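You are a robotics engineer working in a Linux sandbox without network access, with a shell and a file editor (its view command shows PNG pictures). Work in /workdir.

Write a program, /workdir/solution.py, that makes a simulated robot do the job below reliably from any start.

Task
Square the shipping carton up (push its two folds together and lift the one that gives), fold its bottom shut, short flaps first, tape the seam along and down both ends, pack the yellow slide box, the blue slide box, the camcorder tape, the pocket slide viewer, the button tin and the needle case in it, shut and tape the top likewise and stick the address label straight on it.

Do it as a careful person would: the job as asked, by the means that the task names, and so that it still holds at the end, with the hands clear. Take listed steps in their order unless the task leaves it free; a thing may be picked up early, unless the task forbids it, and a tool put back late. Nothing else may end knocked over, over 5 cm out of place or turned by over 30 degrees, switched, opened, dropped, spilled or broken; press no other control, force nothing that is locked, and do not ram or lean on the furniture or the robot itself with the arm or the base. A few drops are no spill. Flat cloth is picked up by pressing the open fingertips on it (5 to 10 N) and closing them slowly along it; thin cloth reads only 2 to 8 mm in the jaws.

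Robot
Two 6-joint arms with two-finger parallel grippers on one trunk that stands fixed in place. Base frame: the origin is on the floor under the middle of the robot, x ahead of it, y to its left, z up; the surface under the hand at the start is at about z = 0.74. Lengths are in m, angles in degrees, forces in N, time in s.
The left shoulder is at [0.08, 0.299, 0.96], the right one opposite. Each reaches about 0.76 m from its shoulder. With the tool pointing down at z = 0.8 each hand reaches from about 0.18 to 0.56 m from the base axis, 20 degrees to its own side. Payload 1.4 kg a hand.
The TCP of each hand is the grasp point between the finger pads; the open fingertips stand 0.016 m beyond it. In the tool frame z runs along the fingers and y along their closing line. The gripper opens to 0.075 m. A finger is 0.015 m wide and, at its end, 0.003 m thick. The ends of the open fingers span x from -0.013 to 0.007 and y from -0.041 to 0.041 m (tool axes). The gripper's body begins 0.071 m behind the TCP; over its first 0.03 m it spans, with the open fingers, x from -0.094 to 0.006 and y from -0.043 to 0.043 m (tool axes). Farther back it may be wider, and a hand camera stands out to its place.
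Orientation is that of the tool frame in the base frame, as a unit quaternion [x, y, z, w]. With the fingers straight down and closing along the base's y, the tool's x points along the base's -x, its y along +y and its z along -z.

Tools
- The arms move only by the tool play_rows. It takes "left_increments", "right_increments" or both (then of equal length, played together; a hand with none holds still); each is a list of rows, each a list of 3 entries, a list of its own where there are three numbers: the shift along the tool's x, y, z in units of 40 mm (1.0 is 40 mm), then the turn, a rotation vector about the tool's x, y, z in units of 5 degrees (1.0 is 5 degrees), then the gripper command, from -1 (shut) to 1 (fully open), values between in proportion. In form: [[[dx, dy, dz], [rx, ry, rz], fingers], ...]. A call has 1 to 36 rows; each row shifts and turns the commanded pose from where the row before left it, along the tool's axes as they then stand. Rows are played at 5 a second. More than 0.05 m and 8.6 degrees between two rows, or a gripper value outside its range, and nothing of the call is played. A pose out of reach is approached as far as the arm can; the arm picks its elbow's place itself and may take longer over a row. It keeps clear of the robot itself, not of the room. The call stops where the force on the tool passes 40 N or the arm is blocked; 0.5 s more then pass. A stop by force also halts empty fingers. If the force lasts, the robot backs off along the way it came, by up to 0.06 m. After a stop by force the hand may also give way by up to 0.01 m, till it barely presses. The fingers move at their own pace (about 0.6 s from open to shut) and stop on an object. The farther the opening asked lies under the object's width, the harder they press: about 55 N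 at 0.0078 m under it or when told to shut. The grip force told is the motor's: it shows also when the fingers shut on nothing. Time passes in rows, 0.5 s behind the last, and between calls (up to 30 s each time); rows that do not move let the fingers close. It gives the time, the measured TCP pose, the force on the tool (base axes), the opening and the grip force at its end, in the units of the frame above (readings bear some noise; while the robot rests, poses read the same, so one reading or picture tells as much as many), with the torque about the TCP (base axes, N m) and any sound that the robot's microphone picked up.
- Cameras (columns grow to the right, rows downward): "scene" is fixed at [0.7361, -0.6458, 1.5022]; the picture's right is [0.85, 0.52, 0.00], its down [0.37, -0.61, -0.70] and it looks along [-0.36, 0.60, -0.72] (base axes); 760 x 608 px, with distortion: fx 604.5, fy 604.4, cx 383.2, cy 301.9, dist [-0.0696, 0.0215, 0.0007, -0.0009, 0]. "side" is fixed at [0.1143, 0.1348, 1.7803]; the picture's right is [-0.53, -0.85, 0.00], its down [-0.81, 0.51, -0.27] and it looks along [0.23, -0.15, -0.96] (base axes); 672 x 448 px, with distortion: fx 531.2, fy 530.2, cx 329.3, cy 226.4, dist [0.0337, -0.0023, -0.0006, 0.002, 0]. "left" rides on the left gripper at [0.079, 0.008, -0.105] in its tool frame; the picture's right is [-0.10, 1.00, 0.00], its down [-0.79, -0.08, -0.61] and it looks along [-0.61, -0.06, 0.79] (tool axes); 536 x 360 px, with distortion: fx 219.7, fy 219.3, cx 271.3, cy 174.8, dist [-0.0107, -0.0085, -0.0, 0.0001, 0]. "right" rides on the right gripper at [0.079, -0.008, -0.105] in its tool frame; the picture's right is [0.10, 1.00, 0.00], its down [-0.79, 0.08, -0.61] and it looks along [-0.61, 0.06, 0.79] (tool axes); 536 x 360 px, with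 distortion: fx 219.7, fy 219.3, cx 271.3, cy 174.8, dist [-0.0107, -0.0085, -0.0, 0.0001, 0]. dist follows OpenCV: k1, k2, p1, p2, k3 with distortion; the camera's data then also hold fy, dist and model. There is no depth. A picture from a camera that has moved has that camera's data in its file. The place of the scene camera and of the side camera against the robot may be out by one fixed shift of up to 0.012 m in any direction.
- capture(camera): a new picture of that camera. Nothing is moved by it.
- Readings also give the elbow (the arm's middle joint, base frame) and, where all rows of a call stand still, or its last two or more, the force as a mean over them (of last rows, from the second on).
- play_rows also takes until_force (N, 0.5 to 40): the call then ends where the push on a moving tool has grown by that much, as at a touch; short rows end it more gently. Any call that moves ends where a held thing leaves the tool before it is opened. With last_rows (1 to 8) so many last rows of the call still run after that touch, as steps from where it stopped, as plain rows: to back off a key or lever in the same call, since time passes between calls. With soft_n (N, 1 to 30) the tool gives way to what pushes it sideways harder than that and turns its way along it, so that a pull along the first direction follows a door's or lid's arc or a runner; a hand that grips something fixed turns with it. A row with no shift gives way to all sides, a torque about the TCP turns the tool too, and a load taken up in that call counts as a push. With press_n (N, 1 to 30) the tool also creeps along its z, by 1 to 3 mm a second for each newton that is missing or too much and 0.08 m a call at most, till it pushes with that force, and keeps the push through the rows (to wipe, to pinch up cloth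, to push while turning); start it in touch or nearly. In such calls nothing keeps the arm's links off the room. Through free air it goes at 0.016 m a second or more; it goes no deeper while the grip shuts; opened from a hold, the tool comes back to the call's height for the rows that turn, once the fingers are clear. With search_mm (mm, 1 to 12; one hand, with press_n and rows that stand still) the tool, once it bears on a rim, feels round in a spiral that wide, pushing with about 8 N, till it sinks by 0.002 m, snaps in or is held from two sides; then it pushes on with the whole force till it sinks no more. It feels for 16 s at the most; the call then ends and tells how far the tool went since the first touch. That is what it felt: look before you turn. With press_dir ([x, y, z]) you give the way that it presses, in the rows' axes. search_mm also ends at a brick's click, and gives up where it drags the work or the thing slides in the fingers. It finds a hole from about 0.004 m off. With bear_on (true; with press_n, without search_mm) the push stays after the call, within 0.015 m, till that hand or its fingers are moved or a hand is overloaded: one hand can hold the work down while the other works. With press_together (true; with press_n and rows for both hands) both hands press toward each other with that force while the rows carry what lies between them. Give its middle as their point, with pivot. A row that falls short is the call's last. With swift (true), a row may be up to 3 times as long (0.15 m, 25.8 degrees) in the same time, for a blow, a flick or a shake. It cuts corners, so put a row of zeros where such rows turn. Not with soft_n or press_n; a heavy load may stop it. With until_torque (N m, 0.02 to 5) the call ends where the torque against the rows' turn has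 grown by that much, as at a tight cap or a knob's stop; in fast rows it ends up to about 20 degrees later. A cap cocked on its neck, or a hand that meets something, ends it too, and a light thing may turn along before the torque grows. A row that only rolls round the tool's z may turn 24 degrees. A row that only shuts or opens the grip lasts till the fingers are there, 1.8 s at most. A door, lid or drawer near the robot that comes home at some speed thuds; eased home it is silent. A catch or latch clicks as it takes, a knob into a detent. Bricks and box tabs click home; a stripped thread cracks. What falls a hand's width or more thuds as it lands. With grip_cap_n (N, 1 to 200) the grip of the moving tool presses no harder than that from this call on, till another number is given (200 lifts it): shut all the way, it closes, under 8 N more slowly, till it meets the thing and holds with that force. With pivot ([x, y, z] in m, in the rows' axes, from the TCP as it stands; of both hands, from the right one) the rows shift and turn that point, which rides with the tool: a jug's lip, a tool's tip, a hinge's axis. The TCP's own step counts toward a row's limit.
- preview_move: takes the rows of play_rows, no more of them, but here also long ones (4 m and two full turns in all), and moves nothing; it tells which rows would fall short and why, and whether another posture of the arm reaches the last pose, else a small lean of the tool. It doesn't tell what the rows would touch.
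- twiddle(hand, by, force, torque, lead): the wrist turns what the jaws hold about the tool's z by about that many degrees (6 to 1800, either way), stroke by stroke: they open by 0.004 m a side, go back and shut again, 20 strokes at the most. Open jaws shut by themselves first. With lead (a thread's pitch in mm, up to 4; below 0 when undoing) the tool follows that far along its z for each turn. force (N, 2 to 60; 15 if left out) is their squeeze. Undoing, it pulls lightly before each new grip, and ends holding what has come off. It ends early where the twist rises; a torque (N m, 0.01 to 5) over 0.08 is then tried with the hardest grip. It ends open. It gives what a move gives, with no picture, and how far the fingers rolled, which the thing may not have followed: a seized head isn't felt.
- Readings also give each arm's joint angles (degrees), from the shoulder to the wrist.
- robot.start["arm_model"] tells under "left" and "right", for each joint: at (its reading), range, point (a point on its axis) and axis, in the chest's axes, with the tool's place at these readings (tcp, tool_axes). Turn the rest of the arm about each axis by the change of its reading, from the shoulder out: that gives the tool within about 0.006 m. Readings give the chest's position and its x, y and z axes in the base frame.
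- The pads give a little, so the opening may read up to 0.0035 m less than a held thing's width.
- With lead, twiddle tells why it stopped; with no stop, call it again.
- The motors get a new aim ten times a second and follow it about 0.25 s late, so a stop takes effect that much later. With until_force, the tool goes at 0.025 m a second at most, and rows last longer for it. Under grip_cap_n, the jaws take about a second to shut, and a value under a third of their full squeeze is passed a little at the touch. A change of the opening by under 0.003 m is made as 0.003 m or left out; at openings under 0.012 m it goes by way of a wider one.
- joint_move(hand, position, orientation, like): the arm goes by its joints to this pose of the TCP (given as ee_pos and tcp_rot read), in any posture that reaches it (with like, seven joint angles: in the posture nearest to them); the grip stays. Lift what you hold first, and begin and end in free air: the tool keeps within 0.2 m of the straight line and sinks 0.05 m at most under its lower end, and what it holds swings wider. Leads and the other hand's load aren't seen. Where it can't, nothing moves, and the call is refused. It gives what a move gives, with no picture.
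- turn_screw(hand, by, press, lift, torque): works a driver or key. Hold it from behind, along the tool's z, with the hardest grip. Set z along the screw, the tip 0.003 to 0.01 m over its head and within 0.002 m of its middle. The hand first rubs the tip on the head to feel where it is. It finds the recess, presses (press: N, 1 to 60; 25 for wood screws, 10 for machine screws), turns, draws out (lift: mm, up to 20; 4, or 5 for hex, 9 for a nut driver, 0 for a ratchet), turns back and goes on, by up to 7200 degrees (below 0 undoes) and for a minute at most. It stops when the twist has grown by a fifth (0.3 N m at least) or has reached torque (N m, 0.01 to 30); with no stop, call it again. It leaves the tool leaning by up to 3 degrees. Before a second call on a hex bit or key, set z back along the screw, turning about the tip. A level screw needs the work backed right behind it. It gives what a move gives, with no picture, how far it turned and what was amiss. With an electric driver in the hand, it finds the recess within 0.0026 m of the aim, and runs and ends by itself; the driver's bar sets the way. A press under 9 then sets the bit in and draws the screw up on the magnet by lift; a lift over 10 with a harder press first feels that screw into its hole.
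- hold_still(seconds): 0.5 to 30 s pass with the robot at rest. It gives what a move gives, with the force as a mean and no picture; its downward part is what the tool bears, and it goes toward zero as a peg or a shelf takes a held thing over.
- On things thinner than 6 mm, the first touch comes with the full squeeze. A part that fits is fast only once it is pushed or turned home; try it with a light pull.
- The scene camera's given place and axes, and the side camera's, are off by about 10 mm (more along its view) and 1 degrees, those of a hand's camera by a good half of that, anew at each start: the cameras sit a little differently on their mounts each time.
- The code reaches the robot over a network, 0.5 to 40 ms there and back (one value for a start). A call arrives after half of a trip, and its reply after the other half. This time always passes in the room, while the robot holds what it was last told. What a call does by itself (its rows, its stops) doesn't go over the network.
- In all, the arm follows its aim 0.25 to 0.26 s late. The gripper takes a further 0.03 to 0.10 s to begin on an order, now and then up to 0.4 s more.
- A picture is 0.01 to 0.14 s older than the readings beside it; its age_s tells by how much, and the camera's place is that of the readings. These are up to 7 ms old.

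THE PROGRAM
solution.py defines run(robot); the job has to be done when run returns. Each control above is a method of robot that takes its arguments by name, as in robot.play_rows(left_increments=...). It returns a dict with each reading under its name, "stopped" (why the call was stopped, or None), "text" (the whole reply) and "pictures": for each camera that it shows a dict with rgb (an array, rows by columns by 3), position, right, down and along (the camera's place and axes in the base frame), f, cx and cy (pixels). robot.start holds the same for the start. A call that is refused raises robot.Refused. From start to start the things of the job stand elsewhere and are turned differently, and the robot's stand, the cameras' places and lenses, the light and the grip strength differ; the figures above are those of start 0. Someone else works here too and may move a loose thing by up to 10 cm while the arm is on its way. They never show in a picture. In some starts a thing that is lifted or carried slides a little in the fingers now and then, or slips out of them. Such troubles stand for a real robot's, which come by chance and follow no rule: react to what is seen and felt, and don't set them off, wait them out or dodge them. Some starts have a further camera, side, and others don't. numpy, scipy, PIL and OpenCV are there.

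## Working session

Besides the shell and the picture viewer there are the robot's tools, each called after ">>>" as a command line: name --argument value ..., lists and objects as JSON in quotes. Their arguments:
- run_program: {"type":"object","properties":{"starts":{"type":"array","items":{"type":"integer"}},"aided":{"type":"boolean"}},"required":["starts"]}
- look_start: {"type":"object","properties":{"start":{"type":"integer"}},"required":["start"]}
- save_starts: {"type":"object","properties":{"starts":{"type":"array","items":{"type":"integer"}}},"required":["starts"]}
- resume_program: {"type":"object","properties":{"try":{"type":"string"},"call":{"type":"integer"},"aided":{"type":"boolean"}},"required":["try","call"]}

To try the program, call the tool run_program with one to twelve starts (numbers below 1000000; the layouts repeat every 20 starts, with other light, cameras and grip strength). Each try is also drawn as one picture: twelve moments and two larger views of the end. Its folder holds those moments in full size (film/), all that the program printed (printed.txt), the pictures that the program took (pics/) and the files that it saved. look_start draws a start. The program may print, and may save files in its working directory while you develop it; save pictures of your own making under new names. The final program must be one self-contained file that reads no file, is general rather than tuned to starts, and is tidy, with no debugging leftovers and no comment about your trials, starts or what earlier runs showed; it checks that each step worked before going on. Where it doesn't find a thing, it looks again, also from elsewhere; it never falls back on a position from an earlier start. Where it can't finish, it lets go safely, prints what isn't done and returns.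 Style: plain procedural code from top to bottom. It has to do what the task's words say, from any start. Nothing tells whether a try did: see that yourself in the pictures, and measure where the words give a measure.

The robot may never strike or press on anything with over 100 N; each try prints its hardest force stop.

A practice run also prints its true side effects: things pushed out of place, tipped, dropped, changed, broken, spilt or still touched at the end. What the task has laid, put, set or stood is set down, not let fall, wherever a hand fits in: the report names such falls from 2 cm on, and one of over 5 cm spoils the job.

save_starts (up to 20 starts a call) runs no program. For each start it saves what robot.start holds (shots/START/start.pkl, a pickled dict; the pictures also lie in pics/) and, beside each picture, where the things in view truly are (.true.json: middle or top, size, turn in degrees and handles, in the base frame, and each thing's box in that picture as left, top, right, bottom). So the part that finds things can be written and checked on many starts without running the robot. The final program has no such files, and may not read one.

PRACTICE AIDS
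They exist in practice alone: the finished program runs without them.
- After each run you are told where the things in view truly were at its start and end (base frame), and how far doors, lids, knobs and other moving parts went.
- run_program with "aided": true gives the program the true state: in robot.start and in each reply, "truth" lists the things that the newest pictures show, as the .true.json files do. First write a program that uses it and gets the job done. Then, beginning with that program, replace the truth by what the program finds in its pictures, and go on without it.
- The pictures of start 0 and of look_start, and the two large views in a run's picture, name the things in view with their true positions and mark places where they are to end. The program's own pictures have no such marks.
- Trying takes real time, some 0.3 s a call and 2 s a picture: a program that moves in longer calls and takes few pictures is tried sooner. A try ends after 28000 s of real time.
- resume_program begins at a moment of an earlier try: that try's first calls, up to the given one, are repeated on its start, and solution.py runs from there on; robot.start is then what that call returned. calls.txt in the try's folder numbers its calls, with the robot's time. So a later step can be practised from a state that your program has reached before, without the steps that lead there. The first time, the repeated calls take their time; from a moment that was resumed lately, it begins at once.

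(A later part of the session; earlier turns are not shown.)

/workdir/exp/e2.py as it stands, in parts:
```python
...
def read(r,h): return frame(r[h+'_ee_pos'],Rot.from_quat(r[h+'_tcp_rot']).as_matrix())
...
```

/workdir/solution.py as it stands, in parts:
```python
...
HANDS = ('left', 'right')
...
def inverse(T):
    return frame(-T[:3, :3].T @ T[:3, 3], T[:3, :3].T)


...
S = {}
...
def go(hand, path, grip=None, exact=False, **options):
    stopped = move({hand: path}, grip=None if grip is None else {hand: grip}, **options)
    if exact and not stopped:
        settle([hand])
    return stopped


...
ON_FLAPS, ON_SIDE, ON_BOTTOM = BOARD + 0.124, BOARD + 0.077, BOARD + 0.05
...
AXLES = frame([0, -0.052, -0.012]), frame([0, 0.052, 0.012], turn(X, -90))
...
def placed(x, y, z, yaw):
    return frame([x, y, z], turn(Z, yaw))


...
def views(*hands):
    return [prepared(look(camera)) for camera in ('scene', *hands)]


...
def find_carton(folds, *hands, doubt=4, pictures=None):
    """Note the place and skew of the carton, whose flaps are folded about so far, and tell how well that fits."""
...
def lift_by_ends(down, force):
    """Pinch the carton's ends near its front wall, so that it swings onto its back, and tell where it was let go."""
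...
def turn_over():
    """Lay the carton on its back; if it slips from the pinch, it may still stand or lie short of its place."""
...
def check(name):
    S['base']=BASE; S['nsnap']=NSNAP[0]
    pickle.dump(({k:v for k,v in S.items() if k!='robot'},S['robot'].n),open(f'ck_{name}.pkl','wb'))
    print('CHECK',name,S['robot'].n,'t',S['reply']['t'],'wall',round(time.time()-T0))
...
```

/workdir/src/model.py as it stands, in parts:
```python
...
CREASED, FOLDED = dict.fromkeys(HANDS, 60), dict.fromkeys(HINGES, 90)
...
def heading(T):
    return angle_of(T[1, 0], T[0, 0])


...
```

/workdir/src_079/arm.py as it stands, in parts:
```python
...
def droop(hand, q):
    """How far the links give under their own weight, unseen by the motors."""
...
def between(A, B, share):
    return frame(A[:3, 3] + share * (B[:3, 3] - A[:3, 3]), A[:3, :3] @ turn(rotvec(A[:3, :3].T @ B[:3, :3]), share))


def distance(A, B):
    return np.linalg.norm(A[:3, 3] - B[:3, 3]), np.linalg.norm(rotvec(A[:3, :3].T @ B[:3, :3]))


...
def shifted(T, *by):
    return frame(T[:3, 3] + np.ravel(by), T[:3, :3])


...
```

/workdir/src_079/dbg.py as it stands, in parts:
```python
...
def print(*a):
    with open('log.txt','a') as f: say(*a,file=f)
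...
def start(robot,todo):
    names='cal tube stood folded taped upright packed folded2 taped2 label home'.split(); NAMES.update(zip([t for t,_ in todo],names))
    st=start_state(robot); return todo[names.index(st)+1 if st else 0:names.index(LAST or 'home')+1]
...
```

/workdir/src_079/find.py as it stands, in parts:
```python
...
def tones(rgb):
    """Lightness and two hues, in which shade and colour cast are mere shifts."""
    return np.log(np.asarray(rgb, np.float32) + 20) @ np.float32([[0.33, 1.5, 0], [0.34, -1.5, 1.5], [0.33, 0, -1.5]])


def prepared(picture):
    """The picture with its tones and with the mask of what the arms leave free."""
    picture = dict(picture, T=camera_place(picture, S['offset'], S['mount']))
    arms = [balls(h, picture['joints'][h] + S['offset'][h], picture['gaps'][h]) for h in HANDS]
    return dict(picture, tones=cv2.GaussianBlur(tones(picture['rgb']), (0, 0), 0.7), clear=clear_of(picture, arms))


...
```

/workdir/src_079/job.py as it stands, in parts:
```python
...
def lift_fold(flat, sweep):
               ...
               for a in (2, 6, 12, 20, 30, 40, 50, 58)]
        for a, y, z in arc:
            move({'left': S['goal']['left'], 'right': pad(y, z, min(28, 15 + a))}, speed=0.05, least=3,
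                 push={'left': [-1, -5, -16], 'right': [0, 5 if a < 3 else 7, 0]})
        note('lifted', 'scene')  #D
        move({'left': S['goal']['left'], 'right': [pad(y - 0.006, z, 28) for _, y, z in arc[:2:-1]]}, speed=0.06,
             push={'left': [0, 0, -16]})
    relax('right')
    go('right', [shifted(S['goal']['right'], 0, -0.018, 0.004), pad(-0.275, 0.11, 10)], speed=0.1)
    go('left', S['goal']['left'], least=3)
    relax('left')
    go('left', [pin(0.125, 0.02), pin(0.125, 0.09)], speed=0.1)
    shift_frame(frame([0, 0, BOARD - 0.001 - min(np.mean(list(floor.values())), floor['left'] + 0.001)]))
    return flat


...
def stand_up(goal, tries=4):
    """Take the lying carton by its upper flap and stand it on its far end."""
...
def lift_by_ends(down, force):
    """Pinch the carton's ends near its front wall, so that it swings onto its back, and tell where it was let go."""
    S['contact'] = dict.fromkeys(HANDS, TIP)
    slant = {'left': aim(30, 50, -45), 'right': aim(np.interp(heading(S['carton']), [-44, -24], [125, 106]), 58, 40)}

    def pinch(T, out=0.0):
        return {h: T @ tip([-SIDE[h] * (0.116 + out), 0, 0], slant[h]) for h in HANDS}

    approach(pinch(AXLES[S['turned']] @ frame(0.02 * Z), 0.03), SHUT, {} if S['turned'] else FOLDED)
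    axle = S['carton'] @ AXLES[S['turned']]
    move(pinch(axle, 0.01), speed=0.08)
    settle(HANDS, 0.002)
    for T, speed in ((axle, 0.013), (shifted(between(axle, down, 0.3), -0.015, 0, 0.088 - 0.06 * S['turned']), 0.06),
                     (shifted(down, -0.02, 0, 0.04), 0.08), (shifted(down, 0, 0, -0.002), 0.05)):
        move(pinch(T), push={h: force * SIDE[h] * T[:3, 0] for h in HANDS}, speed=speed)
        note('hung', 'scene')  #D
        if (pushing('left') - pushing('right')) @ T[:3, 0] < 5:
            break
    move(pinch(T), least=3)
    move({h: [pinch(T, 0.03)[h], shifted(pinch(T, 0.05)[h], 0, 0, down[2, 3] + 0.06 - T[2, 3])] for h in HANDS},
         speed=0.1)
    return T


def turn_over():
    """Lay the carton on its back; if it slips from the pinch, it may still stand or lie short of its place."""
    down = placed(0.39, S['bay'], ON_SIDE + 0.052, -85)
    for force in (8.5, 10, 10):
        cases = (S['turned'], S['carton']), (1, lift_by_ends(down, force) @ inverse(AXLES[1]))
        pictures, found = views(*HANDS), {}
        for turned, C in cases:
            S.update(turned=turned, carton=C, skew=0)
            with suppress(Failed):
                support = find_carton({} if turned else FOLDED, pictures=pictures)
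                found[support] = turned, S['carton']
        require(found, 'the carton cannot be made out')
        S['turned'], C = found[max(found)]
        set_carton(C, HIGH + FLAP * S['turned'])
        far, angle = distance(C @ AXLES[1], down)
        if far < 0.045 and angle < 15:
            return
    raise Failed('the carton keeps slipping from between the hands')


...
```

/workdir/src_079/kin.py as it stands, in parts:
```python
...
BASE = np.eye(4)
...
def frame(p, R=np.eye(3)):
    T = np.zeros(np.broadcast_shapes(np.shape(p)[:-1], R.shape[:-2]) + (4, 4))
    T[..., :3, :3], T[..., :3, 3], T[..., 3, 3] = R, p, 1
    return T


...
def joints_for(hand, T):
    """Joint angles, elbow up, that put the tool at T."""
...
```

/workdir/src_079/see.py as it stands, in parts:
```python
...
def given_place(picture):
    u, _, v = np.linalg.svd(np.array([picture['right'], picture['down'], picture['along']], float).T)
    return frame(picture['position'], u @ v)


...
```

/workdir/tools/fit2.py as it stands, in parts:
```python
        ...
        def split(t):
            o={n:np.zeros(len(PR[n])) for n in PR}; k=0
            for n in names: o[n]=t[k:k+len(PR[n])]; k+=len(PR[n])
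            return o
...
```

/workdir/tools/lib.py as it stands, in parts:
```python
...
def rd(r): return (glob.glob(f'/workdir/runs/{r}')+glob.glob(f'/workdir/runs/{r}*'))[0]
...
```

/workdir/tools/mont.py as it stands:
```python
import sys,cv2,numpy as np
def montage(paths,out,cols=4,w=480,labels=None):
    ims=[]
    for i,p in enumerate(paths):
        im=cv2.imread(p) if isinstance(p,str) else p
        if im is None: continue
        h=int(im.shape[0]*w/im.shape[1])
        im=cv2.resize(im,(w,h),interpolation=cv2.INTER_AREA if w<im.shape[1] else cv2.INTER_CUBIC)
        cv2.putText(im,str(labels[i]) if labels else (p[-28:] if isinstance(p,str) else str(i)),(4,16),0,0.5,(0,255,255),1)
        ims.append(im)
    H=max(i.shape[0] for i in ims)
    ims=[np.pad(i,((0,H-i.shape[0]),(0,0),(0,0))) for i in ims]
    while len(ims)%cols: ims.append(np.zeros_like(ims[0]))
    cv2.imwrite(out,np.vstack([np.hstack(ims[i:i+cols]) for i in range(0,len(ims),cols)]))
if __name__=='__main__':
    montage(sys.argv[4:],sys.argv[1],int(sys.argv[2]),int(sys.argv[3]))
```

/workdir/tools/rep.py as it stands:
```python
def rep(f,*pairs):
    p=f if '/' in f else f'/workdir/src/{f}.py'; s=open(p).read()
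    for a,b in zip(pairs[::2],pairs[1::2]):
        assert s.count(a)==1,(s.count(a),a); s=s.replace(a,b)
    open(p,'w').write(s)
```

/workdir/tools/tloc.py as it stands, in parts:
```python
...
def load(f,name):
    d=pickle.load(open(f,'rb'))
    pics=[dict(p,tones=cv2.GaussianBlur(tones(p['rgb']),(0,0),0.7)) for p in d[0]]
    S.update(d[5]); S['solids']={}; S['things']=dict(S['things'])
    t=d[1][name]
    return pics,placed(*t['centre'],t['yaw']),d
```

```bash
cd /workdir && for d in runs/075_* runs/078_* runs/080_*; do echo -n "$(basename $d) "; grep -A1 " hung " $d/log.txt | grep -o "e\[[^]]*\] f\[[^]]*\]" | sed 's/  */ /g;s/\[ /[/g' | sed -n '1,2p' | tr '\n' ' '; grep " hung " $d/log.txt | awk '{printf "%s/%s ",$6,$7}'; echo; done; grep -c " hung " runs/07[014]_*/log.txt | grep -v ":4\|:0"; cat tools/mk.py; sed -n '/^def aim/,/^$/p' src/kin.py
```

```text
075_start2000 e[1 -3 8] f[10 -11 -5] e[0 0 3] f[-5 6 -1] -49.0/90 -61.0/171 -84.0/171 -84.0/178 
075_start2308 e[1 -3 6] f[8 -9 -4] e[1 -1 -1] f[-6 7 -1] -49.0/90 -63.0/156 -88.0/176 -89.0/180 
075_start2512 e[-4 -2 6] f[6 -6 -1] e[-2 2 2] f[-6 6 -1] -47.0/90 -57.0/169 -79.0/173 -82.0/180 
075_start2716 e[2 -5 6] f[7 -6 -2] e[3 2 4] f[-6 6 0] -45.0/90 -58.0/170 -82.0/173 -83.0/180 
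075_start2817 e[0 -6 7] f[8 -8 -4] e[3 -1 4] f[-6 7 -1] -47.0/90 -60.0/171 -84.0/177 -86.0/179 
075_start2918 e[5 -3 7] f[6 -7 -2] e[1 -3 2] f[-7 7 -1] -51.0/90 -64.0/167 -89.0/177 -89.0/180 
075_start3002 e[4 -4 7] f[6 -6 -2] e[0 1 1] f[-5 7 -1] -51.0/90 -62.0/158 -86.0/178 -86.0/180 
075_start3103 e[5 -2 6] f[6 -8 -2] e[2 0 0] f[-6 7 -1] -51.0/90 -64.0/163 -87.0/177 -88.0/180 
075_start3204 e[6 -1 6] f[9 -10 -5] e[2 -1 2] f[-6 8 -2] -53.0/90 -67.0/163 -90.0/175 -91.0/180 
075_start3306 e[0 0 5] f[7 -9 -3] e[-2 0 -1] f[-4 8 -1] -54.0/90 -66.0/161 -87.0/176 -87.0/180 
075_start3407 e[2 0 4] f[8 -8 -4] e[1 -2 3] f[-5 6 -1] -50.0/90 -64.0/164 -86.0/177 -86.0/180 
075_start3509 e[1 1 9] f[5 -6 0] e[-2 -1 1] f[-4 8 -2] -53.0/91 -64.0/167 -87.0/178 -88.0/180 
078_start4008 e[3 -7 7] f[8 -9 -4] e[5 -2 4] f[-6 7 -1] -48.0/90 -60.0/175 -85.0/174 -85.0/180 
078_start4313 e[2 -6 9] f[8 -8 -4] e[3 0 1] f[-6 7 -1] -50.0/90 -61.0/175 -86.0/178 -86.0/179 
078_start5201 e[1 -4 8] f[9 -9 -4] e[0 -2 -1] f[-5 7 -1] -48.0/90 -61.0/162 -87.0/177 -88.0/180 
078_start5303 e[2 -3 5] f[8 -8 -3] e[-1 1 -1] f[-5 8 -1] -48.0/90 -62.0/155 -87.0/174 -88.0/180 
078_start5406 e[1 -6 5] f[7 -7 -3] e[1 -2 -4] f[-6 7 -1] -47.0/90 -58.0/166 -85.0/178 -86.0/180 
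078_start5502 e[3 0 8] f[7 -8 -3] e[-4 3 3] f[-5 7 -1] -51.0/90 -62.0/165 -86.0/174 -87.0/180 
078_start5604 e[3 -6 8] f[7 -7 -2] e[6 0 0] f[-6 7 -1] -51.0/90 -62.0/164 -87.0/171 -88.0/180 
078_start5709 e[3 0 6] f[6 -7 -2] e[0 -2 4] f[-6 7 -2] -51.0/90 -65.0/158 -90.0/175 -89.0/180 
078_start5816 e[2 -4 7] f[7 -7 -2] e[2 -1 5] f[-6 6 0] -46.0/90 -57.0/169 -83.0/172 -83.0/179 
078_start5917 e[0 -1 3] f[10 -10 -4] e[1 -1 3] f[-6 8 -2] -52.0/90 -65.0/170 -88.0/175 -89.0/179 
078_start6018 e[3 -5 9] f[7 -8 -3] e[3 -1 4] f[-5 7 -1] -48.0/90 -62.0/168 -86.0/177 -87.0/180 
078_start6108 e[3 -1 5] f[8 -8 -4] e[2 -1 2] f[-5 8 -1] -48.0/90 -61.0/167 -87.0/178 -88.0/179 
080_start7705 e[3 -8 11] f[8 -8 -4] e[2 -1 -2] f[-5 7 -1] -50.0/90 -58.0/165 -83.0/170 -84.0/179 
080_start8205 e[3 -7 10] f[8 -8 -4] e[2 0 1] f[-6 7 -1] -50.0/90 -60.0/165 -85.0/169 -86.0/180 
080_start8312 e[1 -6 7] f[8 -8 -3] e[2 -1 1] f[-7 7 -1] -46.0/90 -58.0/170 -84.0/172 -85.0/180 
runs/070_start1006/log.txt:1
runs/070_start802/log.txt:1
runs/070_start903/log.txt:1
runs/071_start1105/log.txt:1
runs/071_start1201/log.txt:1
runs/071_start1307/log.txt:1
runs/071_start1409/log.txt:1
runs/071_start1511/log.txt:1
runs/071_start1615/log.txt:1
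runs/071_start1716/log.txt:1
runs/071_start1819/log.txt:1
runs/071_start308/log.txt:1
runs/071_start412/log.txt:1
runs/071_start513/log.txt:1
runs/071_start720/log.txt:1
runs/074_start1819/log.txt:1
runs/074_start2000/log.txt:1
runs/074_start2101/log.txt:1
runs/074_start2205/log.txt:1
runs/074_start2308/log.txt:1
runs/074_start2410/log.txt:1
runs/074_start2512/log.txt:1
runs/074_start2614/log.txt:1
runs/074_start2817/log.txt:1
runs/074_start2918/log.txt:1
runs/074_start3002/log.txt:1
# LAST=stage mk.py [run:ck[=stage] ...]
import sys,pickle,base64,zlib,os,glob
parts=['kin','arm','see','model','find','job','run','dbg','aid']
s=''.join(open(f'src/{p}.py').read() for p in parts)
s+=f"LAST={os.environ.get('LAST')!r}\n"; states=[]
for a in sys.argv[1:]:
    r,ck=a.split(':'); ck,_,stage=ck.partition('='); d=(glob.glob(f'runs/{r}')+glob.glob(f'runs/{r}*'))[0]
    st,n=pickle.load(open(f'{d}/ck_{ck}.pkl','rb')); st['reply']={k:v for k,v in st['reply'].items() if k!='pictures'}
    states.append((st,n,stage or ck)); print('resume',d,n)
s+=f"STATE={base64.b64encode(zlib.compress(pickle.dumps(states))) if states else None!r}\n"
open('solution.py','w').write(s); compile(s,'solution.py','exec')
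def aim(yaw=0.0, lean=0.0, roll=0.0):
    """Tool axes: fingers leant from straight down toward the heading yaw, then rolled."""
    return turn(Z, yaw) @ turn(Y, -lean) @ DOWN @ turn(Z, roll)
```

```bash
cd /workdir && LAST=upright python3 tools/mk.py 080_start7705:taped && cat >> solution.py <<'EOF'
_note=note
def note(name,*cams): _note(name,*(('scene','left','right') if name=='hung' else cams))
def stand_on_bottom():
    T=lift_by_ends(placed(0.375,-0.085,ON_SIDE+0.052,-60),8.5)
    S.update(turned=1,carton=T@inverse(AXLES[1]),skew=0); find_carton({},*HANDS)
    check('short')
    turn_over()
EOF
```

```text
resume runs/080_start7705 426
```

>>> resume_program --try "080_start7705" --call 426 --aided true

```text
start 7705: the program ran to its end; ended at 541 s after 54 calls; force stops 0; side effects: none; picture: runs/081_start7705/film.png
truly, at the start (base frame, m): shipping carton middle [0.319, 0.183, 0.751], turned -91.0 degrees; yellow slide box middle [0.465, 0.392, 0.764], turned 36.0 degrees; shipping carton inside top [0.276, 0.183, 0.827], turned -91.0 degrees; blue slide box middle [0.486, 0.513, 0.764], turned 94.0 degrees; camcorder tape middle [0.328, 0.344, 0.758], turned -135.0 degrees; pocket slide viewer middle [0.24, 0.369, 0.766], turned -91.0 degrees; button tin middle [0.241, 0.457, 0.762], turned -91.0 degrees; needle case middle [0.329, 0.513, 0.759], turned -12.0 degrees; address label middle [0.418, -0.318, 0.824], turned -91.0 degrees; shipping carton back bottom flap middle [0.231, 0.034, 0.76], turned to 0.0 degrees (shut 90.0, open 0.0); shipping carton back wall middle [0.317, 0.033, 0.76], turned to 178.0 degrees (shut 90.0, open 0.0); packing board middle [0.347, 0.077, 0.744], turned -91.0 degrees; shipping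 carton back top flap middle [0.403, 0.032, 0.76], turned to 0.0 degrees (shut 90.0, open 0.0); shipping carton front bottom flap middle [0.232, 0.184, 0.751], turned to 0.0 degrees (shut 90.0, open 0.0); shipping carton left bottom flap middle [0.236, 0.219, 0.757], turned to 0.0 degrees (shut 90.0, open 0.0); shipping carton left wall middle [0.319, 0.218, 0.757], turned to 2.0 degrees (shut 90.0, open 0.0)
truly, at the end (base frame, m): shipping carton middle [0.411, -0.04, 0.904], turned -87.0 degrees; yellow slide box middle [0.465, 0.392, 0.764], turned 36.0 degrees; shipping carton inside top [0.453, -0.038, 0.828], turned -87.0 degrees; blue slide box middle [0.486, 0.513, 0.764], turned 94.0 degrees; camcorder tape middle [0.341, 0.418, 0.758], turned -136.0 degrees; pocket slide viewer middle [0.24, 0.368, 0.766], turned -91.0 degrees; button tin middle [0.241, 0.456, 0.762], turned -91.0 degrees; needle case middle [0.329, 0.513, 0.759], turned -12.0 degrees; address label middle [0.418, -0.318, 0.824], turned -91.0 degrees; shipping carton right wall middle [0.417, -0.154, 0.827], turned to 88.4 degrees (shut 90.0, open 0.0); shipping carton left wall middle [0.405, 0.069, 0.827], turned to 88.4 degrees (shut 90.0, open 0.0); shipping carton left top flap middle [0.323, 0.065, 0.827], turned to 1.3 degrees (shut 90.0, open 0.0); shipping carton right top flap middle [0.334, -0.157, 0.828], turned to 1.1 degrees (shut 90.0, open 0.0); shipping carton right bottom flap middle [0.459, -0.114, 0.827], turned to 89.9 degrees (shut 90.0, open 0.0); shipping carton left bottom flap middle [0.452, 0.034, 0.828], turned to 89.9 degrees (shut 90.0, open 0.0); shipping carton front top flap middle [0.325, -0.045, 0.904], turned to 1.1 degrees (shut 90.0, open 0.0)
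truly, parts that move: shipping carton back bottom flap turns from 90 (shut) to 0 (open) degrees: 0 at the start, -2.6 to 90.3 on the way, 90.3 at the end; shipping carton back wall turns from 90 (shut) to 0 (open) degrees: 178 at the start, 45 to 178 on the way, 91.6 at the end; shipping carton back top flap turns from 90 (shut) to 0 (open) degrees: 0 at the start, -1.3 to 5.7 on the way, -0.7 at the end; shipping carton front bottom flap turns from 90 (shut) to 0 (open) degrees: 0 at the start, -5.4 to 90.3 on the way, 90.3 at the end; shipping carton left bottom flap turns from 90 (shut) to 0 (open) degrees: 0 at the start, 0 to 102.7 on the way, 89.9 at the end; shipping carton left wall turns from 90 (shut) to 0 (open) degrees: 2 at the start, 2 to 135 on the way, 88.4 at the end; shipping carton left top flap turns from 90 (shut) to 0 (open) degrees: 0 at the start, 0 to 1.3 on the way, 1.3 at the end; shipping carton front top flap turns from 90 (shut) to 0 (open) degrees: 0 at the start, -1.8 to 2.2 on the way, 1.1 at the end
```

```bash
cd /workdir; paste -d' ' - < runs/081_start7705/log.txt | sed 's/  */ /g' | cut -c1-200; ls runs/081_start7705 | grep snap
```

```text
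66 carton [ 0.422 -0.084 0.873] -49.8 by [-1. -2. -0.] -0.2 th 89 [91. 91. 91. 91.] s0.55 vs truth [-5. 1. 0.] 0.5 tilt 0 lbf=90 ltf=1 lw=88 rbf=90 rtf=1 rw=88
67 hung [0.37, -0.136, 0.873] -50.0 90 lbf=90 ltf=1 lw=88 rbf=90 rtf=1 rw=88
 l [ 0.311 -0.034 0.87 ] e[ 4 -5 9] f[ 7 -8 -3] w0.0 r [ 0.458 -0.206 0.861] e[1 0 0] f[-5 7 -2] w0.0
68 hung [0.368, -0.112, 0.976] -52.0 164 fbf=90 lbf=90 ltf=1 lw=88 rbf=90 rtf=1 rw=88
 l [ 0.299 -0.019 0.96 ] e[ 4 -3 6] f[ 3 -5 1] w0.0 r [ 0.432 -0.201 0.95 ] e[-3 0 -4] f[-5 7 0] w0.0
69 hung [0.358, -0.086, 0.939] -60.0 163 fbf=90 lbf=90 ltf=1 lw=88 rbf=90 rw=88
 l [0.3 0.014 0.922] e[ 3 -2 4] f[ 3 -7 1] w0.0 r [ 0.41 -0.184 0.915] e[-3 1 -3] f[-3 8 -1] w0.0
70 hung [0.382, -0.08, 0.904] -62.0 180 fbf=90 lbf=90 ltf=1 lw=88 rbf=90 rtf=1 rw=88
 l [0.323 0.018 0.882] e[6 3 6] f[ 8 -12 -6] w0.0 r [ 0.43 -0.182 0.88 ] e[-3 4 4] f[-3 8 -2] w0.0
71 carton [ 0.379 -0.081 0.824] -61.3 by [-6. -2. 4.] -1.3 th 91 [1. 1. 1. 0.] s0.60 vs truth [-5. 2. -4.] 0.4 tilt 0 lbf=90 ltf=1 lw=88 rbf=90 rtf=1 rw=88
CHECK short 453 t 528.6 wall 714
72 carton [ 0.378 -0.083 0.824] -61.3 by [-1. -2. 5.] 0.1 th 91 [ 0. -1. 0. 1.] s0.62 vs truth [-6. 1. -4.] 0.5 tilt 0 lbf=90 ltf=1 lw=88 rbf=90 rtf=1 rw=88
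73 hung [0.387, -0.084, 0.904] -63.0 180 ftf=1 lbf=90 ltf=1 lw=88 rbf=90 rtf=1 rw=88
 l [0.318 0.01 0.885] e[ 6 -3 9] f[ 6 -10 -4] w0.0 r [ 0.421 -0.191 0.875] e[-3 -1 -1] f[-3 9 -2] w0.0
74 hung [0.379, -0.071, 0.929] -71.0 179 ftf=1 lbf=90 ltf=1 lw=88 rbf=90 rtf=1 rw=88
 l [0.323 0.031 0.91 ] e[ 6 -2 6] f[-2 -3 5] w0.0 r [ 0.398 -0.183 0.898] e[-4 0 -6] f[-2 8 -1] w0.0
75 hung [0.389, -0.042, 0.944] -88.0 179 ftf=1 lbf=89 ltf=1 lw=88 rbf=90 rtf=1 rw=88
 l [0.365 0.071 0.925] e[ 5 -2 7] f[ 0 -7 1] w0.0 r [ 0.375 -0.156 0.914] e[-5 2 -4] f[ 3 11 -3] w0.0
76 hung [0.411, -0.04, 0.904] -87.0 180 ftf=1 lbf=89 ltf=1 lw=88 rbf=89 rtf=1 rw=88
 l [0.385 0.073 0.883] e[ 5 -1 7] f[ 0 -8 -1] w0.0 r [ 0.396 -0.154 0.874] e[-4 4 -2] f[0 8 0] w0.0
 MOVED [ 0.027 0.043 0. -25. ] 0.3693475802544571 0.5865279575080683
77 carton [ 0.406 -0.041 0.824] -86.3 by [27. 40. 3.] -25.0 th 90 [ 2. 1. -1. -2.] s0.56 vs truth [-5. 2. -4.] 0.8 tilt 0 ftf=1 lbf=89 ltf=1 lw=88 rbf=89 rtf=1 rw=88
78 carton [ 0.406 -0.041 0.824] -86.3 by [ 4. -0. 3.] -1.3 th 91 [ 1. 1. -0. -1.] s0.57 
CHECK upright 480 t 540.8 wall 741
snap_066_carton.pkl
snap_067_hung.pkl
snap_068_hung.pkl
snap_069_hung.pkl
snap_070_hung.pkl
snap_071_carton.pkl
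snap_072_carton.pkl
snap_073_hung.pkl
snap_074_hung.pkl
snap_075_hung.pkl
snap_076_hung.pkl
snap_077_carton.pkl
snap_078_carton.pkl
```

```bash
cd /workdir && sed -n 1,60p src/see.py; cat runs/079_start7705/pics/455_scene.json; echo; sed -n '/^def shift_frame/,/^$/p' src/*.py
```

```text
# ---------------------------------------------------------------- cameras

def given_place(picture):
    u, _, v = np.linalg.svd(np.array([picture['right'], picture['down'], picture['along']], float).T)
    return frame(picture['position'], u @ v)


def camera_place(picture, offset, mount):
    name = picture['name']
    return forward(name, picture['joints'][name] + offset[name]) @ mount[name] if name in HANDS else mount[name]


def look(camera):
    """A new picture, with the arms' state and the camera's true place."""
    picture = dict(S['robot'].capture(camera=camera)['pictures'][camera], name=camera,
                   joints={h: link_angles(h) for h in HANDS}, gaps={h: width(h) for h in HANDS})
    carrier = reading(S['reply'], camera) if camera in HANDS else np.eye(4)
    S['mount'].setdefault(camera, inverse(carrier) @ given_place(picture))
    return dict(picture, T=camera_place(picture, S['offset'], S['mount']))


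def lens(picture):
    K = np.array([[picture['f'], 0, picture['cx']], [0, picture.get('fy', picture['f']), picture['cy']], [0, 0, 1]])
    return K, np.array(picture.get('dist', np.zeros(5)), float)


def project(picture, points):
    K, (k1, k2, p1, p2, k3) = lens(picture)
    c = apply(inverse(picture['T']), points)
    depth = np.maximum(c[..., 2], 1e-3)
    x, y = c[..., 0] / depth, c[..., 1] / depth
    r = np.minimum(x * x + y * y, 10)
    s = 1 + k1 * r + k2 * r * r + k3 * r ** 3
    u = (x * s + 2 * p1 * x * y + p2 * (r + 2 * x * x)) * K[0, 0] + K[0, 2]
    v = (y * s + p1 * (r + 2 * y * y) + 2 * p2 * x * y) * K[1, 1] + K[1, 2]
    unseen = (c[..., 2] < 0.01) | (r > 1.5 * (K[0, 2] ** 2 + K[1, 2] ** 2) / K[0, 0] ** 2)
    return np.where(unseen[..., None], -99.0, np.stack([u, v], -1))


def bearings(picture, pixels):
    n = cv2.undistortPoints(np.asarray(pixels, float).reshape(-1, 1, 2), *lens(picture)).reshape(-1, 2)
    rays = np.c_[n, np.ones(len(n))]
    return rays / np.linalg.norm(rays, axis=1, keepdims=True)


def grid(x0, x1, y0, y1, z, step):
    x, y = np.meshgrid(np.arange(x1, x0, -step), np.arange(y1, y0, -step), indexing='ij')
    return np.stack([x, y, np.full(x.shape, z)], -1)


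def sample(picture, points, image=None):
    return cv2.remap(picture['rgb'] if image is None else image, project(picture, points).astype(np.float32),
                     None, cv2.INTER_LINEAR)


def features(picture, mask):
    """SIFT points of the picture itself and of the table as seen from above."""
    sift = cv2.SIFT_create(nfeatures=600, contrastThreshold=0.015, edgeThreshold=8, enable_precise_upscale=True)
{"position": [0.7816, 0.4639, 1.6538], "right": [-0.6141, 0.7892, 0.0], "down": [0.6982, 0.5433, -0.4662], "along": [-0.368, -0.2863, -0.8847], "f": 707.1, "cx": 383.2, "cy": 301.9, "fy": 707.1, "dist": [-0.0696, 0.0215, 0.0007, -0.0009, 0], "model": "radial", "age_s": 0.079}
def shift_frame(M):
    """Move the arms and the scene camera together, as the bench tells."""
    BASE[:] = M @ BASE
    S['mount']['scene'] = M @ S['mount']['scene']
    for key in ('command', 'goal'):
        S[key] = {h: M @ S[key][h] for h in HANDS}
```

```bash
cd /workdir && cat > tools/offl.py <<'EOF'
# rebuild pictures of a clean run with the calibration of a debug run of the same start
exec(open('/workdir/tools/lib.py').read())
saw=seen_carton=seen_flat=lambda *a:None
def setup(dbg,ck):
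    st,n=pickle.load(open(rd(dbg)+f'/ck_{ck}.pkl','rb')); S.update(st); BASE[:]=st['base']
def nominal(h):
    d=json.load(open(f'/workdir/start0/pics/000_{h}.json')); st=pickle.load(open('/workdir/shots/0/start.pkl','rb'))
    return inverse(frame(st[h+'_ee_pos'],Rot.from_quat(st[h+'_tcp_rot']).as_matrix()))@given_place(st['pictures'][h])
def triple(run,n,gap=0.0):
    ps=[]
    for k,c in enumerate(('scene','left','right')):
        d=json.load(open(f'{rd(run)}/pics/{n+k}_{c}.json')); d['rgb']=cv2.imread(f'{rd(run)}/pics/{n+k}_{c}.png')[...,::-1].copy(); d['name']=c; ps.append(d)
    J={}
    for p in ps[1:]:
        h=p['name']; q=joints_for(h,BASE@given_place(p)@inverse(nominal(h))); J[h]=q+droop(h,q)
    return [prepared(dict(p,joints=J,gaps=dict.fromkeys(HANDS,gap))) for p in ps]
EOF
cat > /tmp/t1.py <<'EOF'
exec(open('/workdir/tools/offl.py').read())
setup('080_start7705','taped'); C0=S['carton']
down=placed(0.39,S['bay'],ON_SIDE+0.052,-85); axle=C0@AXLES[0]
ims=[]
for n in (455,471,487):
    pics=triple('079_start7705',n)
    for tag,turned,C in (('stand',0,C0),('axle',1,axle@inverse(AXLES[1])),('lift',1,shifted(between(axle,down,.3),-.015,0,.088)@inverse(AXLES[1])),('third',1,shifted(down,-.02,0,.04)@inverse(AXLES[1])),('down',1,down@inverse(AXLES[1]))):
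        S.update(turned=turned,carton=C,skew=0)
        try: s=find_carton({} if turned else FOLDED,pictures=pics)
        except Failed: s=0
        print(n,tag,round(s,2),S['carton'][:3,3],round(heading(S['carton'])))
EOF
python3 /tmp/t1.py
```

```text
    MOVED [ -0.07   -0.004   0.    -11.   ] 0.2124230194113996 0.6730082207002452
455 stand 0.37 [ 0.35  -0.094  0.873] -65
455 axle 0.27 [ 0.388 -0.119  0.809] -63
455 lift 0.27 [ 0.377 -0.076  0.902] -62
455 third 0 [ 0.406 -0.042  0.866] -85
    MOVED [-0.027 -0.031  0.    25.   ] 0.4086003656430804 0.6756782378103141
455 down 0.58 [ 0.38  -0.075  0.826] -63
    MOVED [ -0.008   0.054   0.    -39.   ] 0.268444578253016 0.5500250328094739
471 stand 0.34 [ 0.4   -0.039  0.873] -95
    MOVED [  0.039   0.062   0.    -39.   ] 0.2349148647544252 0.5424417625659707
471 axle 0.4 [ 0.434 -0.049  0.809] -95
    MOVED [  0.105   0.089   0.    -39.   ] 0.0945360807885082 0.4426581066838806
471 lift 0 [ 0.48  -0.006  0.902] -93
    MOVED [  0.078   0.016   0.    -19.   ] 0.14491557201733982 0.5316476903843115
471 third 0.31 [ 0.387 -0.037  0.866] -95
    MOVED [  0.039  -0.004   0.    -14.   ] 0.34989611407175025 0.578637227083821
471 down 0.59 [ 0.44  -0.044  0.826] -95
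487 stand 0.28 [ 0.429 -0.073  0.873] -37
    MOVED [ 0.121  0.129  0.    29.   ] 0.13917635197414782 0.46762428213268464
487 axle 0.38 [0.524 0.001 0.809] -27
    MOVED [ 0.16   0.132  0.    35.   ] -0.03272591449497784 0.35853679610336026
487 lift 0.29 [0.537 0.042 0.902] -15
    MOVED [  0.136   0.023   0.    -35.   ] -0.16035589473056389 0.6240311933318271
487 third 0.33 [ 0.347 -0.049  0.866] -89
    MOVED [  0.093  -0.008   0.    -35.   ] -0.011139260412709092 0.6789731205244339
487 down 0.57 [ 0.492 -0.048  0.826] -116
```

```bash
cd /workdir && python3 - <<'EOF'
exec(open('tools/rep.py').read())
rep('job','''    """Pinch the carton's ends near its front wall, so that it swings onto its back, and tell where it was let go."""''',
'''    """Pinch the carton's ends near its front wall, so that it swings onto its back, and tell where it was taken."""''')
rep('job','''         speed=0.1)
    return T


def turn_over''','''         speed=0.1)
    return placed(*axle[:2, 3], down[2, 3], heading(axle))


def turn_over''')
rep('job','''        cases = (S['turned'], S['carton']), (1, lift_by_ends(down, force) @ inverse(AXLES[1]))
        pictures, found = views(*HANDS), {}
        for turned, C in cases:
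''','''        taken = lift_by_ends(down, force)
        lying = [(1, between(taken, down, share) @ inverse(AXLES[1])) for share in (0, 0.35, 0.7, 1)]
        pictures, found = views(*HANDS), {}
        for turned, C in [(S['turned'], S['carton']), *lying]:
''')
EOF
sed -n '/^def lift_by_ends/,/^# ---/p' src/job.py
LAST=upright python3 tools/mk.py 080_start7705:taped && cat >> solution.py <<'EOF'
_pushing=pushing; NP=[0]
def pushing(h):
    NP[0]+=1
    return _pushing(h)*(NP[0] not in (3,4))
def stand_on_bottom():
    turn_over()
    stand_up(placed(0.325, S['bay'], ON_BOTTOM, -58))
    find_carton({}, 'left')
EOF
```

```text
def lift_by_ends(down, force):
    """Pinch the carton's ends near its front wall, so that it swings onto its back, and tell where it was taken."""
    S['contact'] = dict.fromkeys(HANDS, TIP)
    slant = {'left': aim(30, 50, -45), 'right': aim(np.interp(heading(S['carton']), [-44, -24], [125, 106]), 58, 40)}

    def pinch(T, out=0.0):
        return {h: T @ tip([-SIDE[h] * (0.116 + out), 0, 0], slant[h]) for h in HANDS}

    approach(pinch(AXLES[S['turned']] @ frame(0.02 * Z), 0.03), SHUT, {} if S['turned'] else FOLDED)
    axle = S['carton'] @ AXLES[S['turned']]
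    move(pinch(axle, 0.01), speed=0.08)
    settle(HANDS, 0.002)
    for T, speed in ((axle, 0.013), (shifted(between(axle, down, 0.3), -0.015, 0, 0.088 - 0.06 * S['turned']), 0.06),
                     (shifted(down, -0.02, 0, 0.04), 0.08), (shifted(down, 0, 0, -0.002), 0.05)):
        move(pinch(T), push={h: force * SIDE[h] * T[:3, 0] for h in HANDS}, speed=speed)
        note('hung', 'scene')  #D
        if (pushing('left') - pushing('right')) @ T[:3, 0] < 5:
            break
    move(pinch(T), least=3)
    move({h: [pinch(T, 0.03)[h], shifted(pinch(T, 0.05)[h], 0, 0, down[2, 3] + 0.06 - T[2, 3])] for h in HANDS},
         speed=0.1)
    return placed(*axle[:2, 3], down[2, 3], heading(axle))


def turn_over():
    """Lay the carton on its back; if it slips from the pinch, it may still stand or lie short of its place."""
    down = placed(0.39, S['bay'], ON_SIDE + 0.052, -85)
    for force in (8.5, 10, 10):
        taken = lift_by_ends(down, force)
        lying = [(1, between(taken, down, share) @ inverse(AXLES[1])) for share in (0, 0.35, 0.7, 1)]
        pictures, found = views(*HANDS), {}
        for turned, C in [(S['turned'], S['carton']), *lying]:
            S.update(turned=turned, carton=C, skew=0)
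            with suppress(Failed):
                support = find_carton({} if turned else FOLDED, pictures=pictures)
                found[support] = turned, S['carton']
        require(found, 'the carton cannot be made out')
        S['turned'], C = found[max(found)]
        set_carton(C, HIGH + FLAP * S['turned'])
        far, angle = distance(C @ AXLES[1], down)
        if far < 0.045 and angle < 15:
            return
    raise Failed('the carton keeps slipping from between the hands')


# ---------------------------------------------------------------- folding the flaps
resume runs/080_start7705 426
```

>>> resume_program --try "080_start7705" --call 426 --aided true

```text
start 7705: the program ran to its end; ended at 559 s after 51 calls; force stops 0; side effects: none; picture: runs/082_start7705/film.png
truly, at the start (base frame, m): shipping carton middle [0.319, 0.183, 0.751], turned -91.0 degrees; yellow slide box middle [0.465, 0.392, 0.764], turned 36.0 degrees; shipping carton inside top [0.276, 0.183, 0.827], turned -91.0 degrees; blue slide box middle [0.486, 0.513, 0.764], turned 94.0 degrees; camcorder tape middle [0.328, 0.344, 0.758], turned -135.0 degrees; pocket slide viewer middle [0.24, 0.369, 0.766], turned -91.0 degrees; button tin middle [0.241, 0.457, 0.762], turned -91.0 degrees; needle case middle [0.329, 0.513, 0.759], turned -12.0 degrees; address label middle [0.418, -0.318, 0.824], turned -91.0 degrees; shipping carton back bottom flap middle [0.231, 0.034, 0.76], turned to 0.0 degrees (shut 90.0, open 0.0); shipping carton back wall middle [0.317, 0.033, 0.76], turned to 178.0 degrees (shut 90.0, open 0.0); packing board middle [0.347, 0.077, 0.744], turned -91.0 degrees; shipping carton back top flap middle [0.403, 0.032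, 0.76], turned to 0.0 degrees (shut 90.0, open 0.0); shipping carton front bottom flap middle [0.232, 0.184, 0.751], turned to 0.0 degrees (shut 90.0, open 0.0); shipping carton left bottom flap middle [0.236, 0.219, 0.757], turned to 0.0 degrees (shut 90.0, open 0.0); shipping carton left wall middle [0.319, 0.218, 0.757], turned to 2.0 degrees (shut 90.0, open 0.0)
truly, at the end (base frame, m): shipping carton middle [0.395, 0.001, 0.799], turned -58.0 degrees; yellow slide box middle [0.465, 0.392, 0.764], turned 36.0 degrees; blue slide box middle [0.486, 0.513, 0.764], turned 94.0 degrees; camcorder tape middle [0.341, 0.418, 0.758], turned -136.0 degrees; pocket slide viewer middle [0.24, 0.368, 0.766], turned -91.0 degrees; button tin middle [0.241, 0.456, 0.762], turned -91.0 degrees; needle case middle [0.329, 0.513, 0.759], turned -12.0 degrees; address label middle [0.418, -0.318, 0.824], turned -91.0 degrees; shipping carton front top flap middle [0.396, 0.001, 0.885], turned to -1.4 degrees (shut 90.0, open 0.0); shipping carton left top flap middle [0.272, 0.053, 0.881], turned to 1.2 degrees (shut 90.0, open 0.0); shipping carton back top flap middle [0.267, -0.083, 0.885], turned to 1.0 degrees (shut 90.0, open 0.0); shipping carton right top flap middle [0.39, -0.136, 0.881], turned to 1.2 degrees (shut 90.0, open 0.0); shipping carton left wall middle [0.272, 0.053, 0.799], turned to 88.4 degrees (shut 90.0, open 0.0); shipping carton front bottom flap middle [0.363, -0.02, 0.751], turned to 90.2 degrees (shut 90.0, open 0.0); shipping carton left bottom flap middle [0.293, 0.022, 0.755], turned to 89.9 degrees (shut 90.0, open 0.0); packing board middle [0.347, 0.077, 0.744], turned -91.0 degrees
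truly, parts that move: shipping carton back bottom flap turns from 90 (shut) to 0 (open) degrees: 0 at the start, 0 to 90.3 on the way, 90.3 at the end; shipping carton back wall turns from 90 (shut) to 0 (open) degrees: 178 at the start, 178 to 178 on the way, 178 at the end; shipping carton back top flap turns from 90 (shut) to 0 (open) degrees: 0 at the start, 0 to 1 on the way, 1 at the end; shipping carton front bottom flap turns from 90 (shut) to 0 (open) degrees: 0 at the start, 0 to 90.3 on the way, 90.2 at the end; shipping carton left bottom flap turns from 90 (shut) to 0 (open) degrees: 0 at the start, 0 to 90 on the way, 89.9 at the end; shipping carton left wall turns from 90 (shut) to 0 (open) degrees: 2 at the start, 2 to 88.4 on the way, 88.4 at the end; shipping carton right bottom flap turns from 90 (shut) to 0 (open) degrees: 90 at the start, 89.9 to 90 on the way, 89.9 at the end; shipping carton right wall turns from 90 (shut) to 0 (open) degrees: 88.4 at the start, 88.4 to 88.4 on the way, 88.4 at the end
```

```bash
cd /workdir && sed 's/  */ /g' runs/082_start7705/log.txt | cut -c1-150; cat > /tmp/t2.py <<'EOF'
exec(open('/workdir/tools/offl.py').read())
import builtins; P=builtins.print; print=lambda *a:None
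# hypotheses on pictures of a carton that still STANDS (taken before the pinch) and of one that lies (after it)
for d in sorted(glob.glob('/workdir/runs/07[58]_*')+glob.glob('/workdir/runs/080_*')):
    r=d.split('/')[-1]; setup(r,'taped'); fs=sorted(glob.glob(d+'/snap_*')); h=[i for i,f in enumerate(fs) if 'hung' in f]
    down=placed(0.39,S['bay'],ON_SIDE+0.052,-85); out=r
    C0=pickle.load(open(fs[h[0]-1],'rb'))[5]['carton']; axle=C0@AXLES[0]; taken=placed(*axle[:2,3],down[2,3],heading(axle))
    for f in (fs[h[0]-1],fs[h[-1]+1]):
        D=pickle.load(open(f,'rb')); pics=[dict(p,tones=cv2.GaussianBlur(tones(p['rgb']),(0,0),0.7)) for p in D[0]]; out+=' |'
        for turned,C in [(0,C0)]+[(1,between(taken,down,s)@inverse(AXLES[1])) for s in (0,.35,.7,1)]:
            S.update(turned=turned,carton=C,skew=0)
            try: s=find_carton({} if turned else FOLDED,pictures=pics)
            except Failed: s=0
            out+=' %.2f'%s+('(%d)'%(1000*distance(S['carton']@AXLES[1],down)[0]) if s>.45 and turned else '')
    P(out,flush=True)
EOF
timeout 550 python3 /tmp/t2.py
```

```text
66 carton [ 0.421 -0.083 0.873] -49.7 by [-1. -1. 0.] -0.1 th 88 [92. 90. 94. 89.] s0.55 vs truth [-5. 1. 0.] 0.6 tilt 0 lbf=90 ltf=1 lw=88 rbf=90 rtf
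67 hung [0.369, -0.135, 0.873] -50.0 90 lbf=90 ltf=1 lw=88 rbf=90 rtf=1 rw=88
 l [ 0.311 -0.033 0.87 ] e[ 4 -5 9] f[ 7 -8 -3] w0.0 r [ 0.456 -0.205 0.86 ] e[ 0 0 -1] f[-4 7 -1] w0.0
68 hung [0.376, -0.097, 0.977] -60.0 165 fbf=90 lbf=90 ltf=1 lw=88 rbf=90 rtf=1 rw=88
 l [0.315 0.002 0.963] e[ 3 -4 8] f[ 2 -6 1] w0.0 r [ 0.425 -0.195 0.95 ] e[-2 0 -4] f[-4 8 -1] w0.0
 MOVED [ -0.035 0.031 0. -19. ] 0.31573406061282827 0.603514435452453
69 carton [ 0.417 -0.068 0.873] -41.9 by [-4. 15. 1.] 7.8 th 96 [90. 87. 95. 95.] s0.31 vs truth [ -4. -13. 45.] 27.2 tilt 91 ftf=1 lbf=90 ltf=1 lw=88
 MOVED [ 0.019 0.062 0. -19. ] 0.3217342065314785 0.6052602908065271
70 carton [ 0.411 -0.049 0.826] -68.4 by [20. 60. 2.] -18.8 th 90 [ 1. 0. 1. -1.] s0.56 
71 carton [ 0.411 -0.049 0.826] -68.5 by [16. 36. 2.] -6.4 th 90 [ 0. 1. -1. -1.] s0.56 
72 carton [ 0.411 -0.049 0.826] -68.4 by [12. 12. 2.] 6.0 th 90 [ 1. -0. -1. -1.] s0.56 
73 carton [ 0.411 -0.049 0.826] -68.5 by [ 9. -8. 2.] 16.5 th 90 [ 0. 1. -1. -1.] s0.56 
74 carton [ 0.412 -0.05 0.826] -68.7 by [ 1. -0. 2.] -0.2 th 91 [-1. 0. 0. -1.] s0.58 vs truth [-4. 2. -2.] 0.4 tilt 0 lbf=90 ltf=1 lw=88 rbf=90 rtf=1
75 hung [0.419, -0.051, 0.904] -70.0 180 ftf=1 lbf=90 ltf=1 lw=88 rbf=90 rtf=1 rw=88
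 l [0.367 0.053 0.89 ] e[ 8 -1 12] f[ 6 -13 -4] w0.0 r [ 0.44 -0.162 0.88 ] e[-3 0 2] f[ 0 12 -3] w0.0
76 hung [0.399, -0.049, 0.926] -76.0 178 ftf=1 lbf=90 ltf=1 lw=88 rbf=90 rtf=1 rw=88
 l [0.357 0.06 0.915] e[ 7 -1 9] f[-2 -5 4] w0.0 r [ 0.408 -0.161 0.897] e[-8 1 -9] f[-2 10 -1] w0.0
77 hung [0.387, -0.041, 0.938] -88.0 180 ftf=1 lbf=90 ltf=1 lw=88 rbf=90 rtf=1 rw=88
 l [0.367 0.072 0.924] e[ 8 -1 6] f[-1 -8 1] w0.0 r [ 0.372 -0.154 0.913] e[-8 4 -5] f[ 1 10 0] w0.0
78 hung [0.412, -0.04, 0.904] -87.0 180 ftf=1 lbf=90 ltf=1 lw=88 rbf=90 rtf=1 rw=88
 l [0.392 0.073 0.889] e[12 0 13] f[ 0 -10 0] w0.0 r [ 0.398 -0.153 0.879] e[-2 5 3] f[-1 9 0] w0.0
79 carton [ 0.407 -0.04 0.826] -86.6 by [-5. 9. 1.] -17.9 th 90 [-1. -1. 1. -1.] s0.52 vs truth [-4. 2. -2.] 0.8 tilt 0 ftf=1 lbf=89 ltf=1 lw=88 rbf=9
80 carton [ 0.407 -0.04 0.826] -86.6 by [-5. 9. 1.] -17.9 th 90 [-1. -1. 1. -1.] s0.52 
81 carton [ 0.407 -0.04 0.826] -86.7 by [-2. 6. 1.] -12.3 th 90 [ 1. -1. -1. -1.] s0.56 
82 carton [ 0.407 -0.04 0.826] -86.7 by [2. 4. 1.] -6.6 th 91 [ 2. 1. -0. -1.] s0.57 
83 carton [ 0.407 -0.04 0.826] -86.7 by [5. 1. 1.] -1.7 th 90 [ 2. 1. -0. -2.] s0.56 
84 carton [ 0.407 -0.041 0.826] -86.7 by [-0. -1. 2.] 0.0 th 91 [ 0. -1. -2. -0.] s0.62 vs truth [-5. 1. -2.] 0.7 tilt 0 fbf=90 ftf=1 lbf=89 ltf=1 lw=
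 STOP 466 stopped in row 5 (left hand): the held thing left the tool; the commanded pose is now the measured one
85 tipped [0.47, -0.04, 0.91] -87.0 153 fbf=90 ltf=1 lw=88 rbf=89 rtf=1 rw=88
 l [ 0.384 -0.05 0.951] e[ 0 0 -3] f[-1 1 0] w2.3 r [ 0.278 -0.299 1.055] e[0 0 0] f[0 0 0] w0.0
86 carton [ 0.329 -0.037 0.799] -57.4 by [4. 6. 3.] 0.6 th 91 [3. 2. 0. 2.] s0.66 vs truth [-3. 5. -0.] 0.7 tilt 0 fbf=90 ftf=-1 lbf=89 ltf=1 lw=88 rt
CHECK upright 477 t 558.5 wall 68
075_start2000 | 0.54 0.26 0.00 0.00 0.26 | 0.00 0.49(10) 0.50(10) 0.49(11) 0.50(10)
075_start2308 | 0.50 0.00 0.00 0.00 0.00 | 0.29 0.00 0.27 0.55(2) 0.55(2)
075_start2512 | 0.54 0.31 0.00 0.00 0.00 | 0.00 0.00 0.28 0.55(9) 0.55(9)
075_start2716 | 0.53 0.27 0.00 0.00 0.00 | 0.25 0.36 0.28 0.55(4) 0.54(7)
075_start2817 | 0.50 0.26 0.26 0.25 0.00 | 0.00 0.00 0.26 0.54(5) 0.54(7)
075_start2918 | 0.48 0.29 0.33 0.00 0.00 | 0.26 0.38 0.39 0.52(5) 0.52(5)
075_start3002 | 0.52 0.26 0.00 0.00 0.00 | 0.28 0.56(5) 0.28 0.54(5) 0.55(5)
075_start3103 | 0.49 0.27 0.27 0.00 0.00 | 0.00 0.00 0.00 0.54(2) 0.56(6)
075_start3204 | 0.42 0.30 0.00 0.25 0.00 | 0.00 0.42 0.43 0.43 0.44
075_start3306 | 0.53 0.26 0.00 0.00 0.00 | 0.00 0.00 0.26 0.57(6) 0.56(6)
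075_start3407 | 0.45 0.00 0.00 0.00 0.00 | 0.00 0.00 0.00 0.47(2) 0.47(2)
075_start3509 | 0.43 0.00 0.25 0.00 0.00 | 0.30 0.46(1) 0.45 0.44 0.45(1)
078_start4008 | 0.48 0.00 0.00 0.00 0.00 | 0.33 0.55(4) 0.55(4) 0.55(4) 0.55(4)
078_start4313 | 0.53 0.27 0.00 0.00 0.00 | 0.28 0.55(10) 0.56(10) 0.55(10) 0.53(6)
078_start5201 | 0.45 0.28 0.28 0.00 0.00 | 0.00 0.49(3) 0.49(2) 0.50(3) 0.49(3)
078_start5303 | 0.50 0.25 0.00 0.00 0.00 | 0.31 0.53(4) 0.53(6) 0.53(4) 0.53(4)
078_start5406 | 0.50 0.29 0.25 0.00 0.00 | 0.00 0.00 0.29 0.51(4) 0.51(5)
078_start5502 | 0.52 0.28 0.26 0.00 0.00 | 0.32 0.56(10) 0.54(11) 0.56(9) 0.57(9)
078_start5604 | 0.42 0.27 0.00 0.00 0.00 | 0.00 0.00 0.31 0.46(2) 0.47(1)
078_start5709 | 0.35 0.27 0.00 0.00 0.00 | 0.40 0.40 0.40 0.40 0.40
078_start5816 | 0.51 0.00 0.00 0.00 0.00 | 0.34 0.52(6) 0.25 0.51(1) 0.50(1)
078_start5917 | 0.44 0.29 0.00 0.00 0.00 | 0.30 0.51(8) 0.51(9) 0.51(8) 0.52(8)
078_start6018 | 0.44 0.00 0.00 0.00 0.00 | 0.00 0.00 0.28 0.46(3) 0.46(2)
078_start6108 | 0.47 0.00 0.00 0.00 0.00 | 0.27 0.52(7) 0.52(8) 0.52(4) 0.53(7)
080_start7705 | 0.52 0.32 0.00 0.00 0.00 | 0.26 0.56(6) 0.56(5) 0.56(6) 0.56(6)
080_start8205 | 0.50 0.26 0.00 0.00 0.00 | 0.00 0.00 0.25 0.55(7) 0.54(8)
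080_start8312 | 0.51 0.27 0.00 0.00 0.00 | 0.29 0.52(7) 0.00 0.51(6) 0.53(7)
```

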